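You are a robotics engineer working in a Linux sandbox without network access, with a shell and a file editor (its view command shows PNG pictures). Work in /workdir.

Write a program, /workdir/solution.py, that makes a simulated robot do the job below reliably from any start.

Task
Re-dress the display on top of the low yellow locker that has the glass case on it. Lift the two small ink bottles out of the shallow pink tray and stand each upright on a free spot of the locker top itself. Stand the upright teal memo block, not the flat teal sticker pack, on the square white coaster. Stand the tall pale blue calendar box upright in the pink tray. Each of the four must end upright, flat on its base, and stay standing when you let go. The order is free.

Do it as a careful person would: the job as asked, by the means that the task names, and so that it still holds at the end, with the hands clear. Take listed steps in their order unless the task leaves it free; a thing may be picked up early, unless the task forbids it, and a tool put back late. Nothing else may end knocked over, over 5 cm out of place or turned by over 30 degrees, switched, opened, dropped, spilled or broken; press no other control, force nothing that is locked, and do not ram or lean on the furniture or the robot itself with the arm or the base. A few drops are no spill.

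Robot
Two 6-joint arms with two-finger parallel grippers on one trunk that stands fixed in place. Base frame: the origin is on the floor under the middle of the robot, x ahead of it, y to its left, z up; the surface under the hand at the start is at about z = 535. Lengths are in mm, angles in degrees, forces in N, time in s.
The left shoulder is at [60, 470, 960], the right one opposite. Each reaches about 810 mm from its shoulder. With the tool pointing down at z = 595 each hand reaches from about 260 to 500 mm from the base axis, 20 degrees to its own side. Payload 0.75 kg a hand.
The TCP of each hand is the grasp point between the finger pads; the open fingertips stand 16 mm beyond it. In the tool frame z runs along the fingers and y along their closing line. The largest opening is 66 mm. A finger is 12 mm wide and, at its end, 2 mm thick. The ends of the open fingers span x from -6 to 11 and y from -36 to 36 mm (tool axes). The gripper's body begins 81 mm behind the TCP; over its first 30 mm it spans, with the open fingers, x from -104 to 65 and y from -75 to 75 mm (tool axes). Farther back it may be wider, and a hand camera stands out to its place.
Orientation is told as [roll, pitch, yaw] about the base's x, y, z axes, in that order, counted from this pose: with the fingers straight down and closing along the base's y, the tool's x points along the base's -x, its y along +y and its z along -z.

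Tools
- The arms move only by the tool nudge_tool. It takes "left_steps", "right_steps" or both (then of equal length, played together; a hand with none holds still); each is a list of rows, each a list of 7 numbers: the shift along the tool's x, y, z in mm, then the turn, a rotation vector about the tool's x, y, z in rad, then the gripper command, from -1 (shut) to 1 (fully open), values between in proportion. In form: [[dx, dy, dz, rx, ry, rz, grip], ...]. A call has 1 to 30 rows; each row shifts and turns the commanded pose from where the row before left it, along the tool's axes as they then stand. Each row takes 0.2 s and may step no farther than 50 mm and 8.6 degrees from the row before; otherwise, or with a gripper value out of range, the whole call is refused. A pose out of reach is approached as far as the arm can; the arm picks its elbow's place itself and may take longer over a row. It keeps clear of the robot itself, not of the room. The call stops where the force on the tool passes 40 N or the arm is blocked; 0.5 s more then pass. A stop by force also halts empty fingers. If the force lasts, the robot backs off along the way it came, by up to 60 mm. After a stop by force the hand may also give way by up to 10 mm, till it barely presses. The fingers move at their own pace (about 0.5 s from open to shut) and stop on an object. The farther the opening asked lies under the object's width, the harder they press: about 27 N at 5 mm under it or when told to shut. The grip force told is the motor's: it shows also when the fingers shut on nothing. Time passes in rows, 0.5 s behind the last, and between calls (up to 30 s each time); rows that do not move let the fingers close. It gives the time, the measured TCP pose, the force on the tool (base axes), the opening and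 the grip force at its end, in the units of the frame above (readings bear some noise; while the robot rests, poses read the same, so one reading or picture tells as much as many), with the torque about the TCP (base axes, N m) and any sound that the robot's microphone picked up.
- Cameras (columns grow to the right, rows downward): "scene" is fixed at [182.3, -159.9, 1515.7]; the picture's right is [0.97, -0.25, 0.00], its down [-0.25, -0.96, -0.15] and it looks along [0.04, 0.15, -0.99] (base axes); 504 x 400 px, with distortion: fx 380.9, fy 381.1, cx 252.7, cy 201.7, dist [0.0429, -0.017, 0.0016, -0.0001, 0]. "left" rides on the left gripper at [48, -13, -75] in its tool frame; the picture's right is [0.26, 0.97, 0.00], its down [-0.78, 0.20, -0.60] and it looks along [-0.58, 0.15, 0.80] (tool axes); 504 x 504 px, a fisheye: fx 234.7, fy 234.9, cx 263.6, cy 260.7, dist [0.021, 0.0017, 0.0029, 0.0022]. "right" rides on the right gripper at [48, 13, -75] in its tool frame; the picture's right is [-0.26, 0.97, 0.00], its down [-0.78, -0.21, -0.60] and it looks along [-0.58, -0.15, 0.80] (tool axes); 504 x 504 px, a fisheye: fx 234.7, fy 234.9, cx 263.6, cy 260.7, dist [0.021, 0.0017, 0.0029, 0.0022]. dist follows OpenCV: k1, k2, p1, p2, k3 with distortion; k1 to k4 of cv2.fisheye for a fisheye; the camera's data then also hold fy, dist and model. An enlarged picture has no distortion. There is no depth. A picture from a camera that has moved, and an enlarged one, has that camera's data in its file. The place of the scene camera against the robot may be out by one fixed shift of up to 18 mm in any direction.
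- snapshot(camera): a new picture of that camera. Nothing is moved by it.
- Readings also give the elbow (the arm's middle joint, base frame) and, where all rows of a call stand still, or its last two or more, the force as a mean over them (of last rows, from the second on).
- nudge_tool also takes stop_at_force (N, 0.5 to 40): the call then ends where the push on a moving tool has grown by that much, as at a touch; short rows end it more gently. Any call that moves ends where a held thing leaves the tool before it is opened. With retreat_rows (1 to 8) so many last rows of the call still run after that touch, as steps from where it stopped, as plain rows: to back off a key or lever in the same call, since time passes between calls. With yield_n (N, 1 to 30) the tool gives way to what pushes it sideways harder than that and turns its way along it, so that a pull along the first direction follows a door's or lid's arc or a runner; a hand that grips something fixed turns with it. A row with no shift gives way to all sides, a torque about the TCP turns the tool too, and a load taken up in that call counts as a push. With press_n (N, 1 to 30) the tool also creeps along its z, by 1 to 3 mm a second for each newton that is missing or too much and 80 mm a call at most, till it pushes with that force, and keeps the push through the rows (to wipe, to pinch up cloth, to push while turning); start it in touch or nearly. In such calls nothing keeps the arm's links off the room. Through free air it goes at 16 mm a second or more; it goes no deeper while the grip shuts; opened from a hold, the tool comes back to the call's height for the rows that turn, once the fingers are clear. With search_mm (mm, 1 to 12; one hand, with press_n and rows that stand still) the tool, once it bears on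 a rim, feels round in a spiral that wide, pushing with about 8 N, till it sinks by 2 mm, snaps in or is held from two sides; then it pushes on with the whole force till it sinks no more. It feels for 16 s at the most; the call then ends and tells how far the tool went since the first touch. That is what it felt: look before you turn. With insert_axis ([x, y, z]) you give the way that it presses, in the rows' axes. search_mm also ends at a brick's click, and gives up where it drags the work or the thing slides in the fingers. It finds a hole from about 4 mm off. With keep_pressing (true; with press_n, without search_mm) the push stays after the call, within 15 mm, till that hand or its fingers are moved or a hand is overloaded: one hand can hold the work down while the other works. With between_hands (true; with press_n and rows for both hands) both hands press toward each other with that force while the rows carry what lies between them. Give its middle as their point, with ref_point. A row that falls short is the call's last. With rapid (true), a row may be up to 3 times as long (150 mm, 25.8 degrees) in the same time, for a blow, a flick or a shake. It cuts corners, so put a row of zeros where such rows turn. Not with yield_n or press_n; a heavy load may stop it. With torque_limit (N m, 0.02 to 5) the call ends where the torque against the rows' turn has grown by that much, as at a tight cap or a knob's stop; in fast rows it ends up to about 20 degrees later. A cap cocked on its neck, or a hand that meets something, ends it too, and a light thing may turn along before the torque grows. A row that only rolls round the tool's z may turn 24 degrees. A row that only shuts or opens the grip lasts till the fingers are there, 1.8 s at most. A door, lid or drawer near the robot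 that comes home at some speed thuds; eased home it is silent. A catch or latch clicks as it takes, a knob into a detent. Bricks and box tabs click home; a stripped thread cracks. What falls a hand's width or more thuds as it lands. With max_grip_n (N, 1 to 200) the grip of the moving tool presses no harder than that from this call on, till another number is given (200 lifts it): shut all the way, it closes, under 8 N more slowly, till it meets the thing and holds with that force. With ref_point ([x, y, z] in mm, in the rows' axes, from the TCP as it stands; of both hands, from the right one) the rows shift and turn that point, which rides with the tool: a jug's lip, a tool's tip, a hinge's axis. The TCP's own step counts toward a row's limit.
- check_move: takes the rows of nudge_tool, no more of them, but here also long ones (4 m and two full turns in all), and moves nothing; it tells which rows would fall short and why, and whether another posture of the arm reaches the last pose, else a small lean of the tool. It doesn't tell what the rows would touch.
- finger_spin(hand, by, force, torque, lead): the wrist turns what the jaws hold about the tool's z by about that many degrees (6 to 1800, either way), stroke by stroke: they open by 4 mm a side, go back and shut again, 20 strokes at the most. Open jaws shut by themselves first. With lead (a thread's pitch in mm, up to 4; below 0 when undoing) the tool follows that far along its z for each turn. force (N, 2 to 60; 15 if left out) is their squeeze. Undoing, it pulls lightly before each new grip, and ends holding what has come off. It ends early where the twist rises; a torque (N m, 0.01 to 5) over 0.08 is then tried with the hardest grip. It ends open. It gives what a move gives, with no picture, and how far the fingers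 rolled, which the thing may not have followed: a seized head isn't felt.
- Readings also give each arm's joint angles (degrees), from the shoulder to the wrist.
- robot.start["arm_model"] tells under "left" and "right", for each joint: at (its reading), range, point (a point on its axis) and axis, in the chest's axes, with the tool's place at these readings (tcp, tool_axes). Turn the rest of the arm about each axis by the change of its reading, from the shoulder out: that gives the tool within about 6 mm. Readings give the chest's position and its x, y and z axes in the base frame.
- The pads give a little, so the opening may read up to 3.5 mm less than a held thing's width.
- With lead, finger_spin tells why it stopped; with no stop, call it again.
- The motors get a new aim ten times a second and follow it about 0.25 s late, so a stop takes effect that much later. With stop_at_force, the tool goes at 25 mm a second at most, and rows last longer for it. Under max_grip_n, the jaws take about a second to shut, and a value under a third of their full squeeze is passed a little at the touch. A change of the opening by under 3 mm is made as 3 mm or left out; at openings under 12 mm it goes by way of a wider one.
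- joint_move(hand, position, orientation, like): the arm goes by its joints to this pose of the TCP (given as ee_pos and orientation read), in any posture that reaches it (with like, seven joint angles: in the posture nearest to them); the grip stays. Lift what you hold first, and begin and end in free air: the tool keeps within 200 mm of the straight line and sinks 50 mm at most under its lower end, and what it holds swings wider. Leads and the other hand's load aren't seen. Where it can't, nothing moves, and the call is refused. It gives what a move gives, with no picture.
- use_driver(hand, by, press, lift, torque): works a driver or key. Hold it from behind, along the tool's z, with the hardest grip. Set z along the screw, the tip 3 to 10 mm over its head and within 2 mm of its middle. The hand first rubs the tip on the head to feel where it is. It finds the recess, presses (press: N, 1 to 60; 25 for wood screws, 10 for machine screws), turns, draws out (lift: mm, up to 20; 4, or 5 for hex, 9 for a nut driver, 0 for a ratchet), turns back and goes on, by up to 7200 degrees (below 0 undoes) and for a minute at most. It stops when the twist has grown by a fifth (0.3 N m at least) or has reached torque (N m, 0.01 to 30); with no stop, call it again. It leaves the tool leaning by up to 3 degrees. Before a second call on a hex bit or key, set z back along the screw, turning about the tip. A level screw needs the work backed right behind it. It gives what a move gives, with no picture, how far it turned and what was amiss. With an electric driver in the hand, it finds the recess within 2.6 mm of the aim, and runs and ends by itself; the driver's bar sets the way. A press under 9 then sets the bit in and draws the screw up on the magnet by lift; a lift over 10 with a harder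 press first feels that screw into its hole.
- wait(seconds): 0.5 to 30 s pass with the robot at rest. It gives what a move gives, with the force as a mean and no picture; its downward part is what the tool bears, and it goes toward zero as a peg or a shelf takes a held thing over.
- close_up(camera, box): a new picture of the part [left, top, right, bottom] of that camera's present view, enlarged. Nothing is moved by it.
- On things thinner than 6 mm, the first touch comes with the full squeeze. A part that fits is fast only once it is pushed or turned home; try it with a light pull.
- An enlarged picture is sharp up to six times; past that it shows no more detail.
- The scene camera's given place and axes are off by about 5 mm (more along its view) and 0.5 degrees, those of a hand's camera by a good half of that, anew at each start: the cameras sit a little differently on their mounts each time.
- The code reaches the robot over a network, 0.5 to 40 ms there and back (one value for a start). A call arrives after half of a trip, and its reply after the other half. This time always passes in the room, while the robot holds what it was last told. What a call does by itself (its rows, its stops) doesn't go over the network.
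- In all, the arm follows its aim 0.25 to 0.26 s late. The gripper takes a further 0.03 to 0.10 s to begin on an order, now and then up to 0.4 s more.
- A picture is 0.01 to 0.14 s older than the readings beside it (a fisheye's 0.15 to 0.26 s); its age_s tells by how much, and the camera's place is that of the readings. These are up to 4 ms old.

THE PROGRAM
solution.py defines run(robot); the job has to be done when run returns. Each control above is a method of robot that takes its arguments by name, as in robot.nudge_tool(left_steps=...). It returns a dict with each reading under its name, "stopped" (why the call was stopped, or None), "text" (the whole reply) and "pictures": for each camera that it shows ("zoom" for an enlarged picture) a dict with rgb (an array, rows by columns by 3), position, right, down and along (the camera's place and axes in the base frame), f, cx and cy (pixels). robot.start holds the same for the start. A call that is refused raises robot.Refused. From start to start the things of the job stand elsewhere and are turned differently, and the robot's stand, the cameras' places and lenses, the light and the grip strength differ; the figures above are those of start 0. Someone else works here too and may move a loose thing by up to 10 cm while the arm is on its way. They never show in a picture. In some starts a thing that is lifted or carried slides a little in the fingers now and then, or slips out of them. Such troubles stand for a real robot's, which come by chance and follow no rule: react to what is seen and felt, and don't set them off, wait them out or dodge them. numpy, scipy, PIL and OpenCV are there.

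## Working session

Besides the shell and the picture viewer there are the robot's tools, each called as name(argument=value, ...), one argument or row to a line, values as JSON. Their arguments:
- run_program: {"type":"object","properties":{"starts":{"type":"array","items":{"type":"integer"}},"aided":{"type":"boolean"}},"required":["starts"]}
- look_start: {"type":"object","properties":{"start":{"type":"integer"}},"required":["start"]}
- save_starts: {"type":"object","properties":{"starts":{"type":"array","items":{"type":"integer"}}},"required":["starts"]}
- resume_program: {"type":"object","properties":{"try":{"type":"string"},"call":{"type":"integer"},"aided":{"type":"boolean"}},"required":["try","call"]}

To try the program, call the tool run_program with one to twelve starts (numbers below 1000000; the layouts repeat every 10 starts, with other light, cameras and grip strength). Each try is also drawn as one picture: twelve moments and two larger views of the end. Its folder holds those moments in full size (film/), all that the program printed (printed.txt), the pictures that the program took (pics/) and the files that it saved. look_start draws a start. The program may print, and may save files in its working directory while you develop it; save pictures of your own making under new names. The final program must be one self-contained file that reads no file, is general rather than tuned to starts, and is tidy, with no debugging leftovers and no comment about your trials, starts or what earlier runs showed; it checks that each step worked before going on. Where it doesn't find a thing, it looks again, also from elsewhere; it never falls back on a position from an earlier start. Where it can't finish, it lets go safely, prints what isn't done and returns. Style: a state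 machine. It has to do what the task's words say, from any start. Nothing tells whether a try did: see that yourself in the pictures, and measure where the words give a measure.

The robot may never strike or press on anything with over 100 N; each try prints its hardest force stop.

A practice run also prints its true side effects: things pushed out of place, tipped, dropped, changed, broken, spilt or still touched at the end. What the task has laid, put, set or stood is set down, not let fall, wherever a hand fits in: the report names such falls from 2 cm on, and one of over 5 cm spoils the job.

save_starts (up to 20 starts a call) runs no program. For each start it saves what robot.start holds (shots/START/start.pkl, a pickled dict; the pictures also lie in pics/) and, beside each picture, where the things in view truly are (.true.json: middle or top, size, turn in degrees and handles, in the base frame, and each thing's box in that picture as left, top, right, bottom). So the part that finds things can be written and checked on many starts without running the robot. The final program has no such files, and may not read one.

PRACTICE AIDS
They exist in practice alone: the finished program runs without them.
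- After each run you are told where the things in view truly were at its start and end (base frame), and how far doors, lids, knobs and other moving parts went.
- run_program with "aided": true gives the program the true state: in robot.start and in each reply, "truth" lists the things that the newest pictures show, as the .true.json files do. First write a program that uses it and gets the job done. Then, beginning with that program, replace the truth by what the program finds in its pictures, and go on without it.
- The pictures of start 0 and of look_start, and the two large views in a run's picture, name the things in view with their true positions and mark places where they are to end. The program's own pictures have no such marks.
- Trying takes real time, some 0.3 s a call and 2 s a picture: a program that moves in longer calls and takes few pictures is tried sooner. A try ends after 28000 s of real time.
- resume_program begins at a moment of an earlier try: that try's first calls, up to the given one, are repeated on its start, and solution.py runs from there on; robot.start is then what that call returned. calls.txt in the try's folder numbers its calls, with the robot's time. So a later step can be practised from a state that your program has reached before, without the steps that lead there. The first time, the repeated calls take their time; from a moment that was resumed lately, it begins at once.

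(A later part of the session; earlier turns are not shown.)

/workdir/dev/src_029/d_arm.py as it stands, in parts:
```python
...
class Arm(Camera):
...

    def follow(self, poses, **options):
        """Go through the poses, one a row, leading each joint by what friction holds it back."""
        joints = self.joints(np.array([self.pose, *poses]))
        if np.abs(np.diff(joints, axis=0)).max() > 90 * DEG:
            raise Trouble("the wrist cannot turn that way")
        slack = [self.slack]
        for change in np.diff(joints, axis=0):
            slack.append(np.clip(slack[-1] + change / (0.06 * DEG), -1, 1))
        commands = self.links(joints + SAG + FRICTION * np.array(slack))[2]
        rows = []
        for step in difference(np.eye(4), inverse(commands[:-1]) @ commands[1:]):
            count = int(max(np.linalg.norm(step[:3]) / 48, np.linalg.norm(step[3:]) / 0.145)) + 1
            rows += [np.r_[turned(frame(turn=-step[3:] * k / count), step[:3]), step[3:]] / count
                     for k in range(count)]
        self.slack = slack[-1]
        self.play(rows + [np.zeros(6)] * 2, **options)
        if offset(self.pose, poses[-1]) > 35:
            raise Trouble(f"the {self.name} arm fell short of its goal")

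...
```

```bash
cd /workdir && cat src/e_world.py
```

```text
# --------------------------------------------------------------------- world

class Chart:
    """Where the locker top is bare, and where something other than the known things stands."""

    pitch = 4.0
    cells = vec(*np.meshgrid(np.arange(150, 720, pitch), np.arange(-700, 700, pitch), indexing="ij"), TOP)
    clutter_height = 105.0
    overhang = 8.0  # a lid or a handle may stand out this far
    least = 60  # cells; a smaller patch is shade or noise

    def __init__(self):
        self.seen, self.bare = np.zeros((2,) + self.cells.shape[:2])
        self.faced = np.zeros(self.seen.shape, bool)  # in some picture, even if behind a known thing
        self.to_clutter = self.to_doubt = self.to_unknown = np.zeros_like(self.seen)

    def add(self, view, things, inland):
        screens = [(solid, thing.pose, 9) for thing in things
                   for solid in (thing.shown[1:] if thing.furniture else thing.solids)]
        steep = unit(view.eye - self.cells)[..., 2] > 0.6
        seen = (inland > 15) & (view.pixel(self.cells)[..., 0] < 3.5) & steep
        seen[seen] = view.sees(self.cells[seen])
        self.faced |= seen
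        seen[seen] = view.sees(self.cells[seen], screens)
        light = np.log(view.sample(cv2.GaussianBlur(view.rgb[..., 1], (0, 0), 0.7), self.cells) + 12)
        lines = seen & (cv2.morphologyEx(light, cv2.MORPH_BLACKHAT, np.ones((9, 9))) > 0.17)
        covered = seen & (view.sample(view.colours["yellow"], self.cells) < 0.3)
        for patch in patches(covered | lines, 5):  # glass shows only by its frame and its contents
            if (patch & covered).sum() > self.least:
                covered = covered | hull(patch)
        self.seen += seen
        self.bare += seen & ~covered
        clutter = np.zeros_like(seen)
        for patch in patches(self.bare < 0.5 * self.seen, 3):
            clutter |= patch & (patch.sum() > self.least)
        clutter |= (cv2.dilate(clutter.astype(np.uint8), np.ones((31, 31))) > 0) & (inland > 15) & ~self.faced
        self.to_clutter, self.to_doubt, self.to_unknown = (
            self.pitch * cv2.distanceTransform(free.astype(np.uint8), cv2.DIST_L2, 3).clip(0, 250)
            for free in (~clutter, ~clutter & (self.seen > 0), self.faced | (inland <= 30)))

    def forget(self, thing):
        """What was taken for clutter round here may have been this thing."""
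        near = np.linalg.norm(self.cells - thing.pose[:3, 3], axis=-1) < 150
        near &= self.bare < 0.5 * self.seen
        self.seen[near] = self.bare[near] = self.faced[near] = 0

    def read(self, table, points):
        index = np.rint((points[..., :2] - self.cells[0, 0, :2]) / self.pitch).astype(int)
        return table[tuple(np.moveaxis(np.clip(index, 0, np.array(table.shape) - 1), -1, 0))]

    def crowding(self, points):
        """A cost for bringing sets of points near the clutter or down where no camera has looked."""
        over = points[..., 2] - TOP - self.clutter_height
        clutter = np.maximum(self.read(self.to_clutter, points) - self.overhang, over).min(-1)
        unknown = np.maximum(self.read(self.to_unknown, points), over).min(-1)
        return closeness(clutter - 4, 35) + 6 * ramp(unknown, 20, 0)


ARM_DOUBT = np.r_[3, 3, 3, np.array([0.4, 0.4, 0.6, 0.7, 0.5, 0.8, 2.4, 2.2, 2.4]) * DEG,
                  2.5, 2.5, 2.5, np.array([0.4, 0.4, 0.4]) * DEG]
SURE = 0.65  # a thing is confirmed when this share of its visible outline matches


class World:
    """Where the things stand and how far each camera is off, with one joint covariance."""

    def __init__(self, robot):
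        self.robot = robot
        self.arms = [Arm(robot, name) for name in HANDS]
        self.scene = Camera("scene", frame((350, -100, TOP)), robot.start["pictures"]["scene"])
        self.things = {thing.name: thing for thing in make_things()}
        self.chart = Chart()
        self.slots, size = {}, 0
        for member in [*self.things.values(), self.scene, *self.arms]:
            self.slots[member] = slice(size, size + (18 if member in self.arms else 6))
            size = self.slots[member].stop
        self.spread = np.eye(size)
        self.doubt(self.scene, (2, 2, 10), 0.6, afresh=True)
        shared = np.zeros((size, 2))  # the scene camera sets the frame, so both arms are off alike in it
        for arm in self.arms:
            self.spread[self.slots[arm], self.slots[arm]] = np.diag(ARM_DOUBT ** 2)
            shared[self.slots[arm]][:2] = 14 * np.eye(2)
        self.spread += shared @ shared.T

    @property
    def known(self):
        return [thing for thing in self.things.values() if thing.known]

    def holder(self, thing):
        return next((arm for arm in self.arms if arm.load is thing), None)

    def doubt(self, member, shift, degrees, afresh=False):
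        """Add to the uncertainty of a pose."""
        slot = slice(self.slots[member].start, self.slots[member].start + 6)
        if afresh:
            self.spread[slot] = self.spread[:, slot] = 0
        sigma = np.r_[np.ones(3) * shift, np.ones(3) * degrees * DEG]
        self.spread[slot, slot] += np.diag(sigma ** 2)

    def put(self, thing, pose):
        """Start over with this pose for the thing."""
        thing.pose, thing.known = pose, True
        thing.dropped |= pose[2, 2] < 0.5 and not self.holder(thing)
        if self.holder(thing):
            thing.hold = inverse(self.holder(thing).pose) @ pose
            self.doubt(thing, (2, 3, 2), 1 if thing.small else 3, afresh=True)
        elif thing.furniture:
            self.doubt(thing, (15, 15, 0.5), (0.1, 0.1, 1), afresh=True)
        elif thing.name.endswith("glass"):
            self.doubt(thing, (15, 15, 2), (1, 2, 15), afresh=True)
        elif thing.handled and not thing.small:
            self.doubt(thing, (15, 15, 2), (2, 2, 15), afresh=True)
        else:
            self.doubt(thing, (15, 15, 0.5), (0.3, 0.3, 15), afresh=True)

    def attach(self, arm, thing):
        """The fingers have closed on the thing, which centres it and squares it more or less."""
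        arm.load = thing
        hold = inverse(arm.pose) @ thing.pose
        across = np.argmax(np.abs(hold[1, :3]))
        if across < 2 and np.argmin(np.abs(np.subtract(thing.size[:2], arm.opening + 1))) != across:
            hold, across = hold @ flat(0, 0, 0, np.pi / 2), 1 - across
        axis = hold[:3, across] * np.sign(hold[1, across])
        skew = np.cross(axis, (0, 1, 0))
        hold[:3, 3] -= axis * (axis @ placed(hold, thing.solids[0].centre[None])[0])
        self.put(thing, arm.pose @ frame(turn=skew / 2) @ hold)
        self.doubt(thing, 0, np.abs(skew) / 2 / DEG)
        thing.sure_hold, thing.grain = thing.hold, None

    def detach(self, arm):
        """The fingers have let go; the thing is taken to rest where it was held."""
        self.refresh()
        thing, arm.load = arm.load, None
        if thing:
            stance = thing.stances()[0 if thing.pose[2, 2] > 0.7 else -1]
            spot = thing.pose @ inverse(stance)
            self.put(thing, flat(*spot[:2, 3], self.floor(spot[None, :3, 3])[0], heading(spot)) @ stance)

    def refresh(self):
        """Let held things ride with their hands."""
        for arm in self.arms:
            if arm.load:
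                arm.load.pose = arm.pose @ arm.load.hold

    def shift(self, step):
        for member, slot in self.slots.items():
            if isinstance(member, Camera):
                member.error = member.error + step[slot]
                member.locate()
            elif self.holder(member):
                member.hold = frame(step[slot][:3], step[slot][3:]) @ member.hold
            elif member.known:
                member.pose = nudged(member.pose, step[slot])
        self.refresh()

    def floor(self, points):
        """The height of what a thing would stand on at these points."""
        height = np.full(points.shape[:-1], TOP)
        for base in (self.things["tray"], self.things["coaster"]):
            if base.known:
                probe = vec(points[..., 0], points[..., 1], TOP + 2)
                height[base.solids[0].distance(base.pose, probe) < 0] = TOP + 4
        return height

    def inland(self, points):
        """How far these points lie from the long edges of the locker top."""
        locker = self.things["locker"]
        return LOCKER_DEPTH / 2 - np.abs(placed(inverse(locker.pose), points)[..., 0])

    # --- looking

    def look(self, camera, wanted=(), doubted=None):
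        """Take a picture and bring everything up to date; wanted things are sought everywhere."""
        view = View(self.robot.snapshot(camera=camera.name)["pictures"][camera.name])
        self.refresh()
        before = {thing: thing.pose for thing in self.known}
        self.digest(camera, view, wanted, doubted)
        for thing in self.known:
            if not (thing.furniture or self.holder(thing)):
                thing.astray = not thing.in_sight and (thing.astray or (thing is doubted and thing.evidence < -0.08))
                if thing not in before or offset(before[thing], thing.pose) > 20:
                    self.chart.forget(thing)
        if self.things["locker"].known:
            self.chart.add(view, self.known, self.inland(Chart.cells))

    def digest(self, camera, view, wanted=(), doubted=None):
        if camera in self.arms:
            camera.align(view.eye)
            way = min(np.linalg.norm(difference(camera.last_look, camera.read) * (1, 1, 1, 200, 200, 100)), 200)
            self.doubt(camera, 0.3 + 0.01 * way, 0.1 + 0.003 * way)
            camera.last_look = camera.read
        self.refresh()
        held = camera.load if camera in self.arms else None
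        if held:  # between the flat pads it mainly slides and pitches
            self.aim(camera, view)
            held.steady = held.grain is None or self.unmoved(view, held) or (held.small and self.track(view, held))
            self.doubt(held, (1, 0.2, 1) if held.steady else (2, 0.3, 4),
                       np.array([1, 2, 1]) * (0.15 if held.small else 0.7))
        for thing in self.known:
            if not self.holder(thing):
                self.doubt(thing, (0.3, 0.3, 0), (0, 0, 0.3))
        spread, total = self.fit(camera, view)
        for thing in self.things.values():
            if not thing.known:
                sought = (thing in wanted or thing is doubted) and (thing.furniture or self.things["locker"].known)
            elif self.holder(thing):
                sought = thing is held and not (thing.steady or thing.small)
            elif thing is doubted:
                sought = not thing.beyond_doubt
            else:
                sought = (thing.astray or thing.evidence < -0.06) and not thing.furniture
            for pose in self.search(view, thing) if sought else ():
                spread, total = self.retry(camera, view, thing, pose, total) or (spread, total)
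                if thing.known and thing.beyond_doubt:
                    break
            if thing.small and (sought or thing is doubted) and camera in self.arms and not held:
                pose = self.second_opinion(view, thing)
                if pose is not None:
                    self.shift(-total)
                    self.put(thing, pose)
                    spread, total = self.fit(camera, view)
        self.spread = spread
        if held and held.beyond_doubt:
            held.sure_hold = held.hold
        if held and (held.steady or held.evidence > 0):
            held.grain = view.grain(1)

    def unmoved(self, view, thing):
        """Whether the held thing's edges lie where they did in the hand's earlier picture."""
        own = cv2.dilate(view.mask([(solid, thing.pose) for solid in thing.shown]), np.ones((5, 5)))
        own *= cv2.erode(self.free(view, thing), np.ones((7, 7)))
        before, now = (grain[own > 0] for grain in (thing.grain, view.grain(1)))
        return np.vdot(before, now).real > 0.46 * np.linalg.norm(before) * np.linalg.norm(now)

    def track(self, view, thing):
        """Find a bottle that has moved in the fingers by its edges: from so near, it mirrors all colours."""
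        score, pose = view.trace(thing, self.candidates(view, thing, None), self.free(view, thing),
                                 freedom=(2, 2, 2, 0.05, 0.05, 0.04), stickiness=0.075)
        if score > 0.4 and offset(thing.pose, pose) > 6:
            self.put(thing, pose)
        return score > 0.4

    def second_opinion(self, view, thing):
        """A bottle's pose, if its edges show that it stands or lies otherwise than its colours suggest."""
        seen = thing.known and thing.visible > 0.15 and thing.sighting > 0.2
        guess = thing.pose if seen or thing.pose is None else next(self.search(view, thing), None)
        if guess is None:
            return None
        x, y, yaw = grid(*[np.arange(-18, 19, 3)] * 2, np.arange(0, 360, 15) * DEG)
        spots = placed(guess, vec(0, 0, [28])) + vec(x, y, 0)
        level = flat(spots[:, 0], spots[:, 1], self.floor(spots), yaw)
        poses = np.concatenate([level[yaw < np.pi]] + [level @ rest for rest in thing.rests()[1:]])
        score, pose = view.trace(thing, poses, self.free(view, thing),
                                 freedom=(2, 2, 0, 0, 0, 0.12), stickiness=0.02)
        if seen and thing.upright:
            changed = pose[2, 2] < 0.5 or abs(np.sin(2 * (heading(pose) - heading(thing.pose)))) > 0.45
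        else:
            changed = not seen or offset(thing.pose, pose) > 25
        return pose if changed and score > 0.38 else None

    def retry(self, camera, view, thing, pose, total):
        """Fit the picture again with the thing at this pose; undo that unless it then matches better."""
        margin = 0.02 if self.holder(thing) else 0.08 + 0.1 * (pose[2, 2] < 0.5 and not thing.small)
        if thing.known and not self.holder(thing):  # things seldom move far
            margin += 0.12 * ramp(np.linalg.norm((pose - thing.pose)[:3, 3]), 90, 130)
        needed = max(0.02, thing.evidence * thing.known) + margin
        newcomer = None if self.holder(thing) or (thing.known and pose is thing.pose) else thing
        before = [dict(vars(member)) for member in self.slots], self.spread.copy()
        self.shift(-total)
        self.put(thing, pose)
        result = self.fit(camera, view, newcomer)
        if thing.sighting >= 0.2 if thing.furniture else thing.sighting >= SURE and thing.evidence >= needed:
            return result
        for member, state in zip(self.slots, before[0]):
            vars(member).update(state)
        self.spread = before[1]
        self.aim(camera, view)
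        return None

    def aim(self, camera, view):
        """Put the picture where its camera is believed to be, and note what the robot hides."""
        view.pose = camera.pose @ camera.mount
        view.screens = [(RAIL_SHADOW, camera.pose, 3)] if camera in self.arms else []
        for arm in self.arms:
            grow = 3 if arm is camera else 14
            view.screens += [(solid, arm.pose @ pose, grow) for solid, pose in arm.parts()
                             if solid.distance(arm.pose @ pose, view.eye[None]) > grow + 1]
            view.screens += [(LINK, pose, grow) for pose in arm.links(arm.joints(arm.pose))[:2]]

    def blends(self, view, solid, points, outward, strict):
        """Where the solid's colour goes on beyond its outline and what is behind may account for that.

        That is any known thing and, unless strict, whatever is not the bare top."""
        margin = 3 * outward * view.pixel(points)
        colour = view.colours[solid.colour]
        blends = np.minimum(view.sample(colour, points + margin), view.sample(colour, points - margin)) > 0.5
        if blends.any():
            rays = (points + margin - view.eye)[blends]
            behind = view.eye + rays * (TOP + 1 - view.eye[2]) / np.minimum(rays[:, 2:], -1)
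            plain = view.sees(behind, [(other, thing.pose, 0) for thing in self.known for other in thing.solids
                                       if other is not solid and thing.name != "tray" and not thing.furniture])
            if not strict:
                plain &= (self.inland(behind) > 5) & (self.chart.read(self.chart.to_clutter, behind) > 40)
            blends[blends] = ~plain
        return blends

    def clear_outline(self, view, thing, solid, strict):
        """The points of the solid's outline that can show, their outward directions, and its full length."""
        points, outward, rim = solid.outline(thing.pose, view.eye)
        whole = rim.sum()
        screens = [(other, owner.pose, 0.5 if owner is thing else 1.5)
                   for owner in self.known for other in owner.shown if other is not solid]
        rim[rim] = view.sees(points[rim] + (0, 0, 2.5), screens)
        if rim.any() and not thing.furniture:
            rim[rim] = ~self.blends(view, solid, points[rim], outward[rim], strict)
        return points[rim], outward[rim], whole

    def measure(self, camera, view, reach, newcomer):
        """Rows of the linear system: how far each visible bit of outline is off, in pixels."""
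        self.aim(camera, view)
        rows, gaps, noise = [np.zeros((0, len(self.spread)))], [[]], [[]]
        for thing in self.known:
            whole = shown = matched = 0
            for solid in thing.shown if self.holder(thing) in (None, camera) else ():
                points, outward, length = self.clear_outline(view, thing, solid, thing is newcomer)
                whole += length
                if not len(points):
                    continue
                gap, found = view.edges(solid.colour, points, outward, reach)
                pixel = view.pixel(points)
                row = np.zeros((len(points), len(self.spread)))
                by_camera = leverage(camera.pose, points, outward) / pixel
                if self.holder(thing):
                    row[:, self.slots[thing]] = by_camera @ np.kron(np.eye(2), camera.pose[:3, :3])
                else:
                    row[:, self.slots[thing]] = leverage(thing.pose, points, outward) / pixel
                    row[:, self.slots[camera]] = -by_camera @ camera.influence
                sigma = np.hypot(0.5, solid.roughness / pixel[:, 0])
                shown += len(points)
                matched += (found & (np.abs(gap) < 2 * sigma + 0.3)).sum()
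                rows.append(row[found])
                gaps.append(gap[found])
                noise.append(sigma[found])
            thing.visible, thing.sighting = shown / max(whole, 1), matched / max(shown, 1)
        return np.vstack(rows), np.concatenate(gaps), np.concatenate(noise)

    def fit(self, camera, view, newcomer=None):
        """Move all poses till the outlines match the picture. Gives the covariance and the change."""
        prior = np.linalg.inv(self.spread)
        total = np.zeros(len(prior))
        for reach in (5, 4, 3, 3) if camera is self.scene else (24, 18, 12, 8, 5, 4, 4):
            rows, gaps, noise = self.measure(camera, view, reach, newcomer)
            step = np.zeros(len(prior))
            for _ in range(4):
                misfit = (gaps - rows @ step) / np.maximum(2 * noise, reach / 2 - 1)
                weighted = rows.T / (2 * noise * (1 + misfit ** 2)) ** 2
                information = prior + weighted @ rows
                step = np.linalg.solve(information, weighted @ gaps - prior @ total)
            self.shift(step)
            total += step
        self.measure(camera, view, 4, newcomer)
        return np.linalg.inv(information), total

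    def candidates(self, view, thing, image):
        """Poses in which the thing might be, going by where its colour shows."""
        if thing.furniture:
            x, y = grid(np.arange(340, 560, 5), np.arange(-400, 200, 7))
            return flat(x, y, TOP, 0)
        if self.holder(thing):
            swing = np.arange(-80, 81, 8) if thing.small else np.arange(-28, 29, 4)
            along, down, pitch, roll = grid(np.arange(-24, 25, 4), np.arange(-12, 45, 4), swing, [-14, -7, 0, 7, 14])
            holds = frame(vec(along, 0, down), vec(roll, pitch, 0) * DEG) @ thing.sure_hold
            pads = vec(0, 0, [-8, 2, 12])
            gripped = np.min([solid.distance(holds, pads).min(-1) for solid in thing.hard], 0) < 4
            return self.holder(thing).pose @ holds[gripped]
        pitch = 3 if thing.small else 5
        x, y = grid(np.arange(150, 700, pitch), np.arange(-600, 600, pitch))
        spots = vec(x, y, TOP)
        spots = spots[(self.inland(spots) > 10) & (view.pixel(spots)[:, 0] < thing.shown[-1].radius / 7.5)]
        near = self.things["tray"].pose if thing.pose is None and thing.small else thing.pose
        if near is not None:
            spots = spots[np.linalg.norm(spots - near[:3, 3], axis=1) < 200]
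        if thing.size:
            spots[:, 2] = self.floor(spots)
        solid, poses = thing.shown[-1], []
        inner, outer = (solid.centre + k * (solid.corners - solid.centre) for k in (0.7, 1 + 20 / solid.radius))
        for rest in thing.rests():
            period = thing.period if rest[2, 2] > 0.9 else 2 * np.pi
            for yaw in np.arange(0, period - 0.01, 8 * DEG):
                turn = flat(0, 0, 0, yaw) @ rest
                filled = view.sample(image, spots[:, None] + placed(turn, inner)).mean(1)
                likely, filled = spots[filled > 0.25], filled[filled > 0.25]
                around = view.sample(image, likely[:, None] + placed(turn, outer)).mean(1)
                poses.append(frame(likely[np.argsort(around / 2 - filled)[:120]]) @ turn)
        return np.concatenate(poses)

    def free(self, view, thing):
        """The pixels that neither the robot nor another thing accounts for."""
        taken = [(solid, other.pose) for other in self.known for solid in other.shown
                 if other is not thing and other.evidence > -0.1 and not other.furniture
                 and not (thing.size and other.name == "tray") and not self.holder(thing)]
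        return view.inside * cv2.erode(1 - view.mask(taken + [screen[:2] for screen in view.screens]), None)

    def search(self, view, thing):
        """Poses worth trying: the one believed, then a few unlike ones that explain the picture better."""
        if thing.known and thing.sighting > 0.2:
            yield thing.pose
        free = self.free(view, thing)
        poses = self.candidates(view, thing, view.colours[thing.shown[-1].colour] * free)
        if not len(poses):
            return
        scores = view.likeness(thing, poses, free) - 0.1 * (poses[:, 2, 2] < 0.5)
        if thing.hint is None and scores.max() > 0.25:
            thing.hint = poses[np.argmax(scores)]
        least = 0.06 if thing.furniture else 0.45 if thing.pose is None else 0.3
        if thing.known:
            least = max(least, view.likeness(thing, thing.pose[None], free)[0] + 0.03)
        for _ in range(1 if thing.furniture else 3):
            if scores.max() <= least:
                return
            best = poses[np.argmax(scores)]
            scores[offset(best, poses) < 15] = 0
            if thing.pose is not None and thing.period > DEG:  # of look-alike turns, the nearest
                turns = best @ flat(0, 0, 0, np.arange(0, 6.2, thing.period))
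                best = turns[np.argmin(offset(thing.pose, turns))]
            yield best
```

```bash
cd /workdir && sed -i 's/, \*\*options)/)/' src/d_arm.py && grep -n "options" src/d_arm.py; cat src/a_geometry.py src/b_things.py
```

```text
"""Re-dress the display on the yellow locker.

The arms read their own pose only roughly, so every picture is matched against
the outlines of the known things: one filter keeps the poses of the things and
the errors of the cameras. A state machine then moves one thing at a time and
looks again after every step. Lengths are in mm, angles in rad.
"""
import itertools

import cv2
import numpy as np
from scipy.spatial import ConvexHull
from scipy.spatial.transform import Rotation

TOP = 535.0  # height of the locker top
DEG = np.pi / 180
TOOL_DOWN = np.diag([-1.0, 1.0, -1.0, 1.0])
HANDS = ("left", "right")
BARRED = 1000.0  # the cost of what cannot be done


# ------------------------------------------------------------------ geometry

def frame(shift=(0, 0, 0), turn=(0, 0, 0)):
    """Poses (..., 4, 4) from shifts and rotation vectors."""
    shift, turn = np.broadcast_arrays(np.asarray(shift, float), np.asarray(turn, float))
    pose = np.zeros(shift.shape[:-1] + (4, 4))
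    rotation = Rotation.from_rotvec(turn.reshape(-1, 3).copy()).as_matrix()
    pose[..., :3, :3] = rotation.reshape(shift.shape + (3,))
    pose[..., :3, 3] = shift
    pose[..., 3, 3] = 1
    return pose


def vec(x, y, z):
    return np.stack(np.broadcast_arrays(x, y, z), -1).astype(float)


def flat(x, y, z, yaw):
    """Level poses."""
    return frame(vec(x, y, z), vec(0, 0, yaw))


def heading(pose):
    return np.arctan2(pose[1, 0], pose[0, 0])


def grid(*axes):
    """All combinations of the given values, one flat array for each."""
    return [a.ravel() for a in np.meshgrid(*axes, indexing="ij")]


def unit(v):
    return v / (np.linalg.norm(v, axis=-1, keepdims=True) + 1e-12)


def ramp(x, zero, one):
    return np.clip((x - zero) / (one - zero), 0, 1)


def closeness(gap, wanted):
    """A cost that grows as a gap shrinks below the wanted one, and bars a touch."""
    return 8 * ramp(gap, wanted, 0) ** 2 + 40 * ramp(gap, wanted / 2, 0) ** 2 + BARRED * (gap < 2) * (1.1 - gap / 20)


def turned(pose, vectors):
    return vectors @ np.swapaxes(pose[..., :3, :3], -1, -2)


def placed(pose, points):
    return turned(pose, points) + pose[..., None, :3, 3]


def inverse(pose):
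    back = np.zeros_like(pose)
    back[..., :3, :3] = np.swapaxes(pose[..., :3, :3], -1, -2)
    back[..., :3, 3] = -(back[..., :3, :3] @ pose[..., :3, 3:])[..., 0]
    back[..., 3, 3] = 1
    return back


def nudged(pose, step):
    """The pose shifted by step[:3] and turned about its own origin by step[3:] (base axes)."""
    step = np.asarray(step, float)
    new = frame(turn=step[..., 3:]) @ pose
    new[..., :3, 3] = pose[..., :3, 3] + step[..., :3]
    return new


def difference(start, end):
    """The step that nudged() needs to get from start to end."""
    rotation = end[..., :3, :3] @ np.swapaxes(start[..., :3, :3], -1, -2)
    turn = Rotation.from_matrix(rotation.reshape(-1, 3, 3)).as_rotvec().reshape(rotation.shape[:-1])
    return np.concatenate([end[..., :3, 3] - start[..., :3, 3], turn], -1)


def leverage(pose, points, directions):
    """How far each part of such a step moves these points along these directions."""
    return np.c_[directions, np.cross(points - pose[:3, 3], directions)]


def offset(start, end):
    """How far apart two poses are; a degree counts about as much as a millimetre."""
    return np.linalg.norm(difference(start, end) * (1, 1, 1, 50, 50, 50), axis=-1)


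def unlike(poses, apart):
    """The numbers of the poses that are this far apart from all that were taken before them."""
    taken, left = [], np.arange(len(poses))
    while len(left):
        taken.append(left[0])
        left = left[offset(poses[left[0]], poses[left]) > apart]
    return taken


def between(start, end, spin, shares):
    """Poses along the straight line from start to end that turn by spin about the vertical."""
    rest = difference(start, nudged(end, (0, 0, 0, 0, 0, -spin)))
    return nudged(nudged(start, shares[:, None] * rest), shares[:, None] * (0, 0, 0, 0, 0, spin))


def raised(pose, height):
    return frame(vec(0, 0, height)) @ pose


def block(x, y, z):
    """Corners of a box; each argument is a (low, high) pair or a centred size."""
    spans = [(-s / 2, s / 2) if np.isscalar(s) else s for s in (x, y, z)]
    return np.array(list(itertools.product(*spans)), float)


def drum(radius, low, high):
    angle, z = grid(np.arange(12) * 30 * DEG, [low, high])
    return vec(radius * np.cos(angle), radius * np.sin(angle), z)


class Solid:
    """A convex piece. One with a colour shows in pictures; one without is clear glass or robot."""

    def __init__(self, corners, colour=None, pitch=11.0, keep=None, roughness=0.4):
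        hull = ConvexHull(corners)
        self.corners, self.colour, self.pitch, self.roughness = corners, colour, pitch, roughness
        self.centre = corners.mean(0)
        self.radius = np.linalg.norm(corners - self.centre, axis=1).max()
        self.planes = np.unique(hull.equations.round(5) + 0.0, axis=0)
        points, tangents, faces = [], [], []
        for i, others in enumerate(hull.neighbors):
            for j in others[others > i]:
                normals = hull.equations[[i, j], :3]
                a, b = corners[np.intersect1d(hull.simplices[i], hull.simplices[j])]
                if normals[0] @ normals[1] > 0.9999 or (keep and not keep(a, b)):
                    continue
                count = max(1, round(np.linalg.norm(b - a) / pitch))
                points += [a + (b - a) * (k + 0.5) / count for k in range(count)]
                tangents += [unit(b - a)] * count
                faces += [normals] * count
        self.points, self.tangents, self.faces = map(np.array, (points, tangents, faces))
        self.skin = np.vstack([corners, self.points])

    def outline(self, pose, eye):
        """Edge points, their outward directions as seen from eye, and which lie on the silhouette."""
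        points = placed(pose, self.points)
        sight = points - eye
        first, second = (turned(pose, self.faces[:, k]) for k in (0, 1))
        rim = ((first * sight).sum(-1) < 0) != ((second * sight).sum(-1) < 0)
        outward = unit(np.cross(turned(pose, self.tangents), sight))
        outward *= np.sign((outward * (first + second)).sum(-1, keepdims=True))
        return points, outward, rim

    def distance(self, pose, points):
        """Distance of points from the piece, negative inside (a lower bound off its edges)."""
        local = placed(inverse(pose), points)
        return (local @ self.planes[:, :3].T + self.planes[:, 3]).max(-1)

    def hides(self, pose, eye, points, grow=0.0):
        """Which points cannot be seen from eye for this piece."""
        back = inverse(pose)
        start, end = (placed(back, p) @ self.planes[:, :3].T + self.planes[:, 3] - grow
                      for p in (eye[None], points))
        share = start / (start - end + 1e-12)
        enter = np.where(start > 0, np.where(end < 0, share, 2), 0).max(-1)
        leave = np.where((start <= 0) & (end > 0), share, 1).min(-1)
        return enter < leave


class Glossy(Solid):
    """A dark box under glass. A face that mirrors the ground looks like it, but for its border."""

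    def outline(self, pose, eye):
        points = placed(pose, self.points)
        sight, ray = points - eye, unit(placed(pose, self.centre[None]) - eye)
        normals = np.array([turned(pose, self.faces[:, k]) for k in (0, 1)])
        front, facing = (normals * sight).sum(-1) < 0, -(normals * ray).sum(-1)
        dark = front & ((facing > 0.75) | (ray[..., 2] + 2 * facing * normals[..., 2] > -0.3))
        face, other = np.where(dark[0, ..., None], normals, normals[::-1])
        outward = unit(np.cross(turned(pose, self.tangents), sight))
        outward *= np.sign((outward * other).sum(-1, keepdims=True))
        return points - 3 * face * front.all(0)[..., None], outward, dark[0] != dark[1]

# -------------------------------------------------------------------- things

class Thing:
    """A known shape (origin in the middle of its base) and where it is believed to be."""

    def __init__(self, name, solids, size=None, period=180, hard=None):
        self.name, self.solids, self.size = name, solids, size
        self.hard = hard or solids  # what can be bumped into
        self.period = period * DEG  # it looks the same after this turn
        self.furniture = name == "locker"
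        self.shown = [s for s in solids if s.colour]
        self.skin = np.vstack([s.skin for s in solids])
        self.pose = None
        self.hint = None  # where something first looked a little like it
        self.known = False  # found, and not missed since
        self.astray = False  # its place was seen empty, so it may be anywhere near by
        self.handled = False  # it may have been knocked over
        self.dropped = False  # it fell, and has not been set down since
        self.hold = None  # its pose in the tool frame while it is held
        self.sure_hold = None  # the last such pose that was beyond doubt
        self.grain = None  # the edges in the last picture that showed how it is held
        self.steady = False  # the last picture showed it unmoved in the fingers
        self.visible = 0.0  # share of its outline that the last picture could show
        self.sighting = 0.0  # share of that which the picture confirmed
        self.small = self.shown[-1].radius < 30

    @property
    def middle(self):
        return placed(self.pose, self.solids[0].centre[None])[0]

    @property
    def bottom(self):
        return placed(self.pose, self.skin)[:, 2].min()

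    @property
    def top(self):
        return placed(self.pose, self.skin)[:, 2].max()

    @property
    def upright(self):
        return self.pose[2, 2] > np.cos(10 * DEG)

    @property
    def in_sight(self):
        """Whether the last picture showed it where it is believed to be."""
        return self.visible >= 0.15 and self.sighting >= 0.5

    @property
    def beyond_doubt(self):
        return self.visible >= 0.25 and self.sighting >= 0.8

    @property
    def evidence(self):
        """How strongly the last picture spoke for its pose (or against it, below zero)."""
        return self.visible * (self.sighting - 0.5)

    def fits(self, opening):
        """Whether fingers this far apart can be holding it."""
        return min(abs(opening + 1.5 - width) for width in self.size) < 4

    def tilted(self, turns):
        """Its poses on a level surface when it is turned about its middle like this."""
        ways = frame(turn=np.multiply(turns, DEG)) @ frame(-vec(0, 0, self.size[2] / 2))
        return raised(ways, -placed(ways, self.skin)[..., 2].min(-1))

    def rests(self):
        """The ways in which it may be found, the upright one first."""
        return self.tilted([(0, 0, 0), (90, 0, 0), (0, 90, 0)]) if self.handled else np.eye(4)[None]

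    def stances(self):
        """The ways to set it down. A bottle that hangs askew rocks upright from an edge, or is laid on its side."""
        axis = np.cross(self.pose[2, :3], (0, 0, 1))
        axis = np.sign(axis) * (np.arange(3) == np.argmax(np.abs(axis)))
        askew = self.small and self.pose[2, 2] < np.cos(25 * DEG)
        return self.tilted(np.outer([0, 12, 24, 90] if askew else [0], axis))


def carton(name, size, colour, movable=False, period=180):
    solid = Solid(block(size[0], size[1], (0, size[2])), colour)
    return Thing(name, [solid], size if movable else None, period)


def tray(length, width, height, wall):
    rims = [block(length, sorted((side * width / 2, side * (width / 2 - wall))), (0, height)) for side in (-1, 1)]
    rims += [block(sorted((side * length / 2, side * (length / 2 - wall))), width, (0, height)) for side in (-1, 1)]
    hard = [Solid(corners) for corners in (block(length, width, (0, wall)), *rims)]
    return Thing("tray", [Solid(block(length, width, (0, height)), "pink")], hard=hard)


def bottle(name, cap_colour):
    """Clear glass, the ink in it, and the cap."""
    solids = [Solid(block(42, 34, (0, 38))),
              Glossy(block(35.5, 27.5, (4, 32)), "not ground", 5, roughness=0.8),
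              Solid(drum(13, 42, 56), cap_colour, 7)]
    return Thing(name, solids, (42, 34, 56), hard=solids[::2])


def bookmark_glass(name, height, lean, middle, colour):
    strips = placed(frame(middle, (0, lean * DEG, 0)), block(7, 36, 200))
    return Thing(name, [Solid(drum(34, 0, height)), Solid(strips, colour, 14, roughness=2)], period=1)


LOCKER_DEPTH = 400.0


def make_things():
    def long_top_edge(a, b):
        return a[2] == b[2] == 0 and a[0] == b[0]

    locker = Solid(block(LOCKER_DEPTH, 1100, (-400, 0)), "yellow", 20, long_top_edge)
    wall = Solid(block((LOCKER_DEPTH / 2 + 22, 400), 1800, (0, 900)), pitch=2000)
    shelf = Solid(block((151, 312), 322, (110, 750)), "shelf blue", 25, lambda a, b: min(a[2], b[2]) < 750, 3)
    margin = Solid(block((151, 312), 440, (110, 750)), pitch=25)
    return [
        Thing("locker", [locker, shelf, margin, wall]),
        tray(139.4, 109.4, 13.4, 4),
        carton("coaster", (95, 95, 4), "white", period=90),
        carton("memo block", (85, 30, 100), "teal", True),
        carton("calendar box", (120, 45, 110), "pale blue", True),
        bottle("white-capped bottle", "white"),
        bottle("black-capped bottle", "dark"),
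        carton("teal sticker pack", (55, 75, 8), "mint"),
        carton("pink sticker pack", (55, 75, 8), "salmon"),
        bookmark_glass("tall glass", 130, 15, (13, 0, 105), "cream"),
        bookmark_glass("low glass", 75, 28, (31, 0, 98), "pale blue"),
    ]
```

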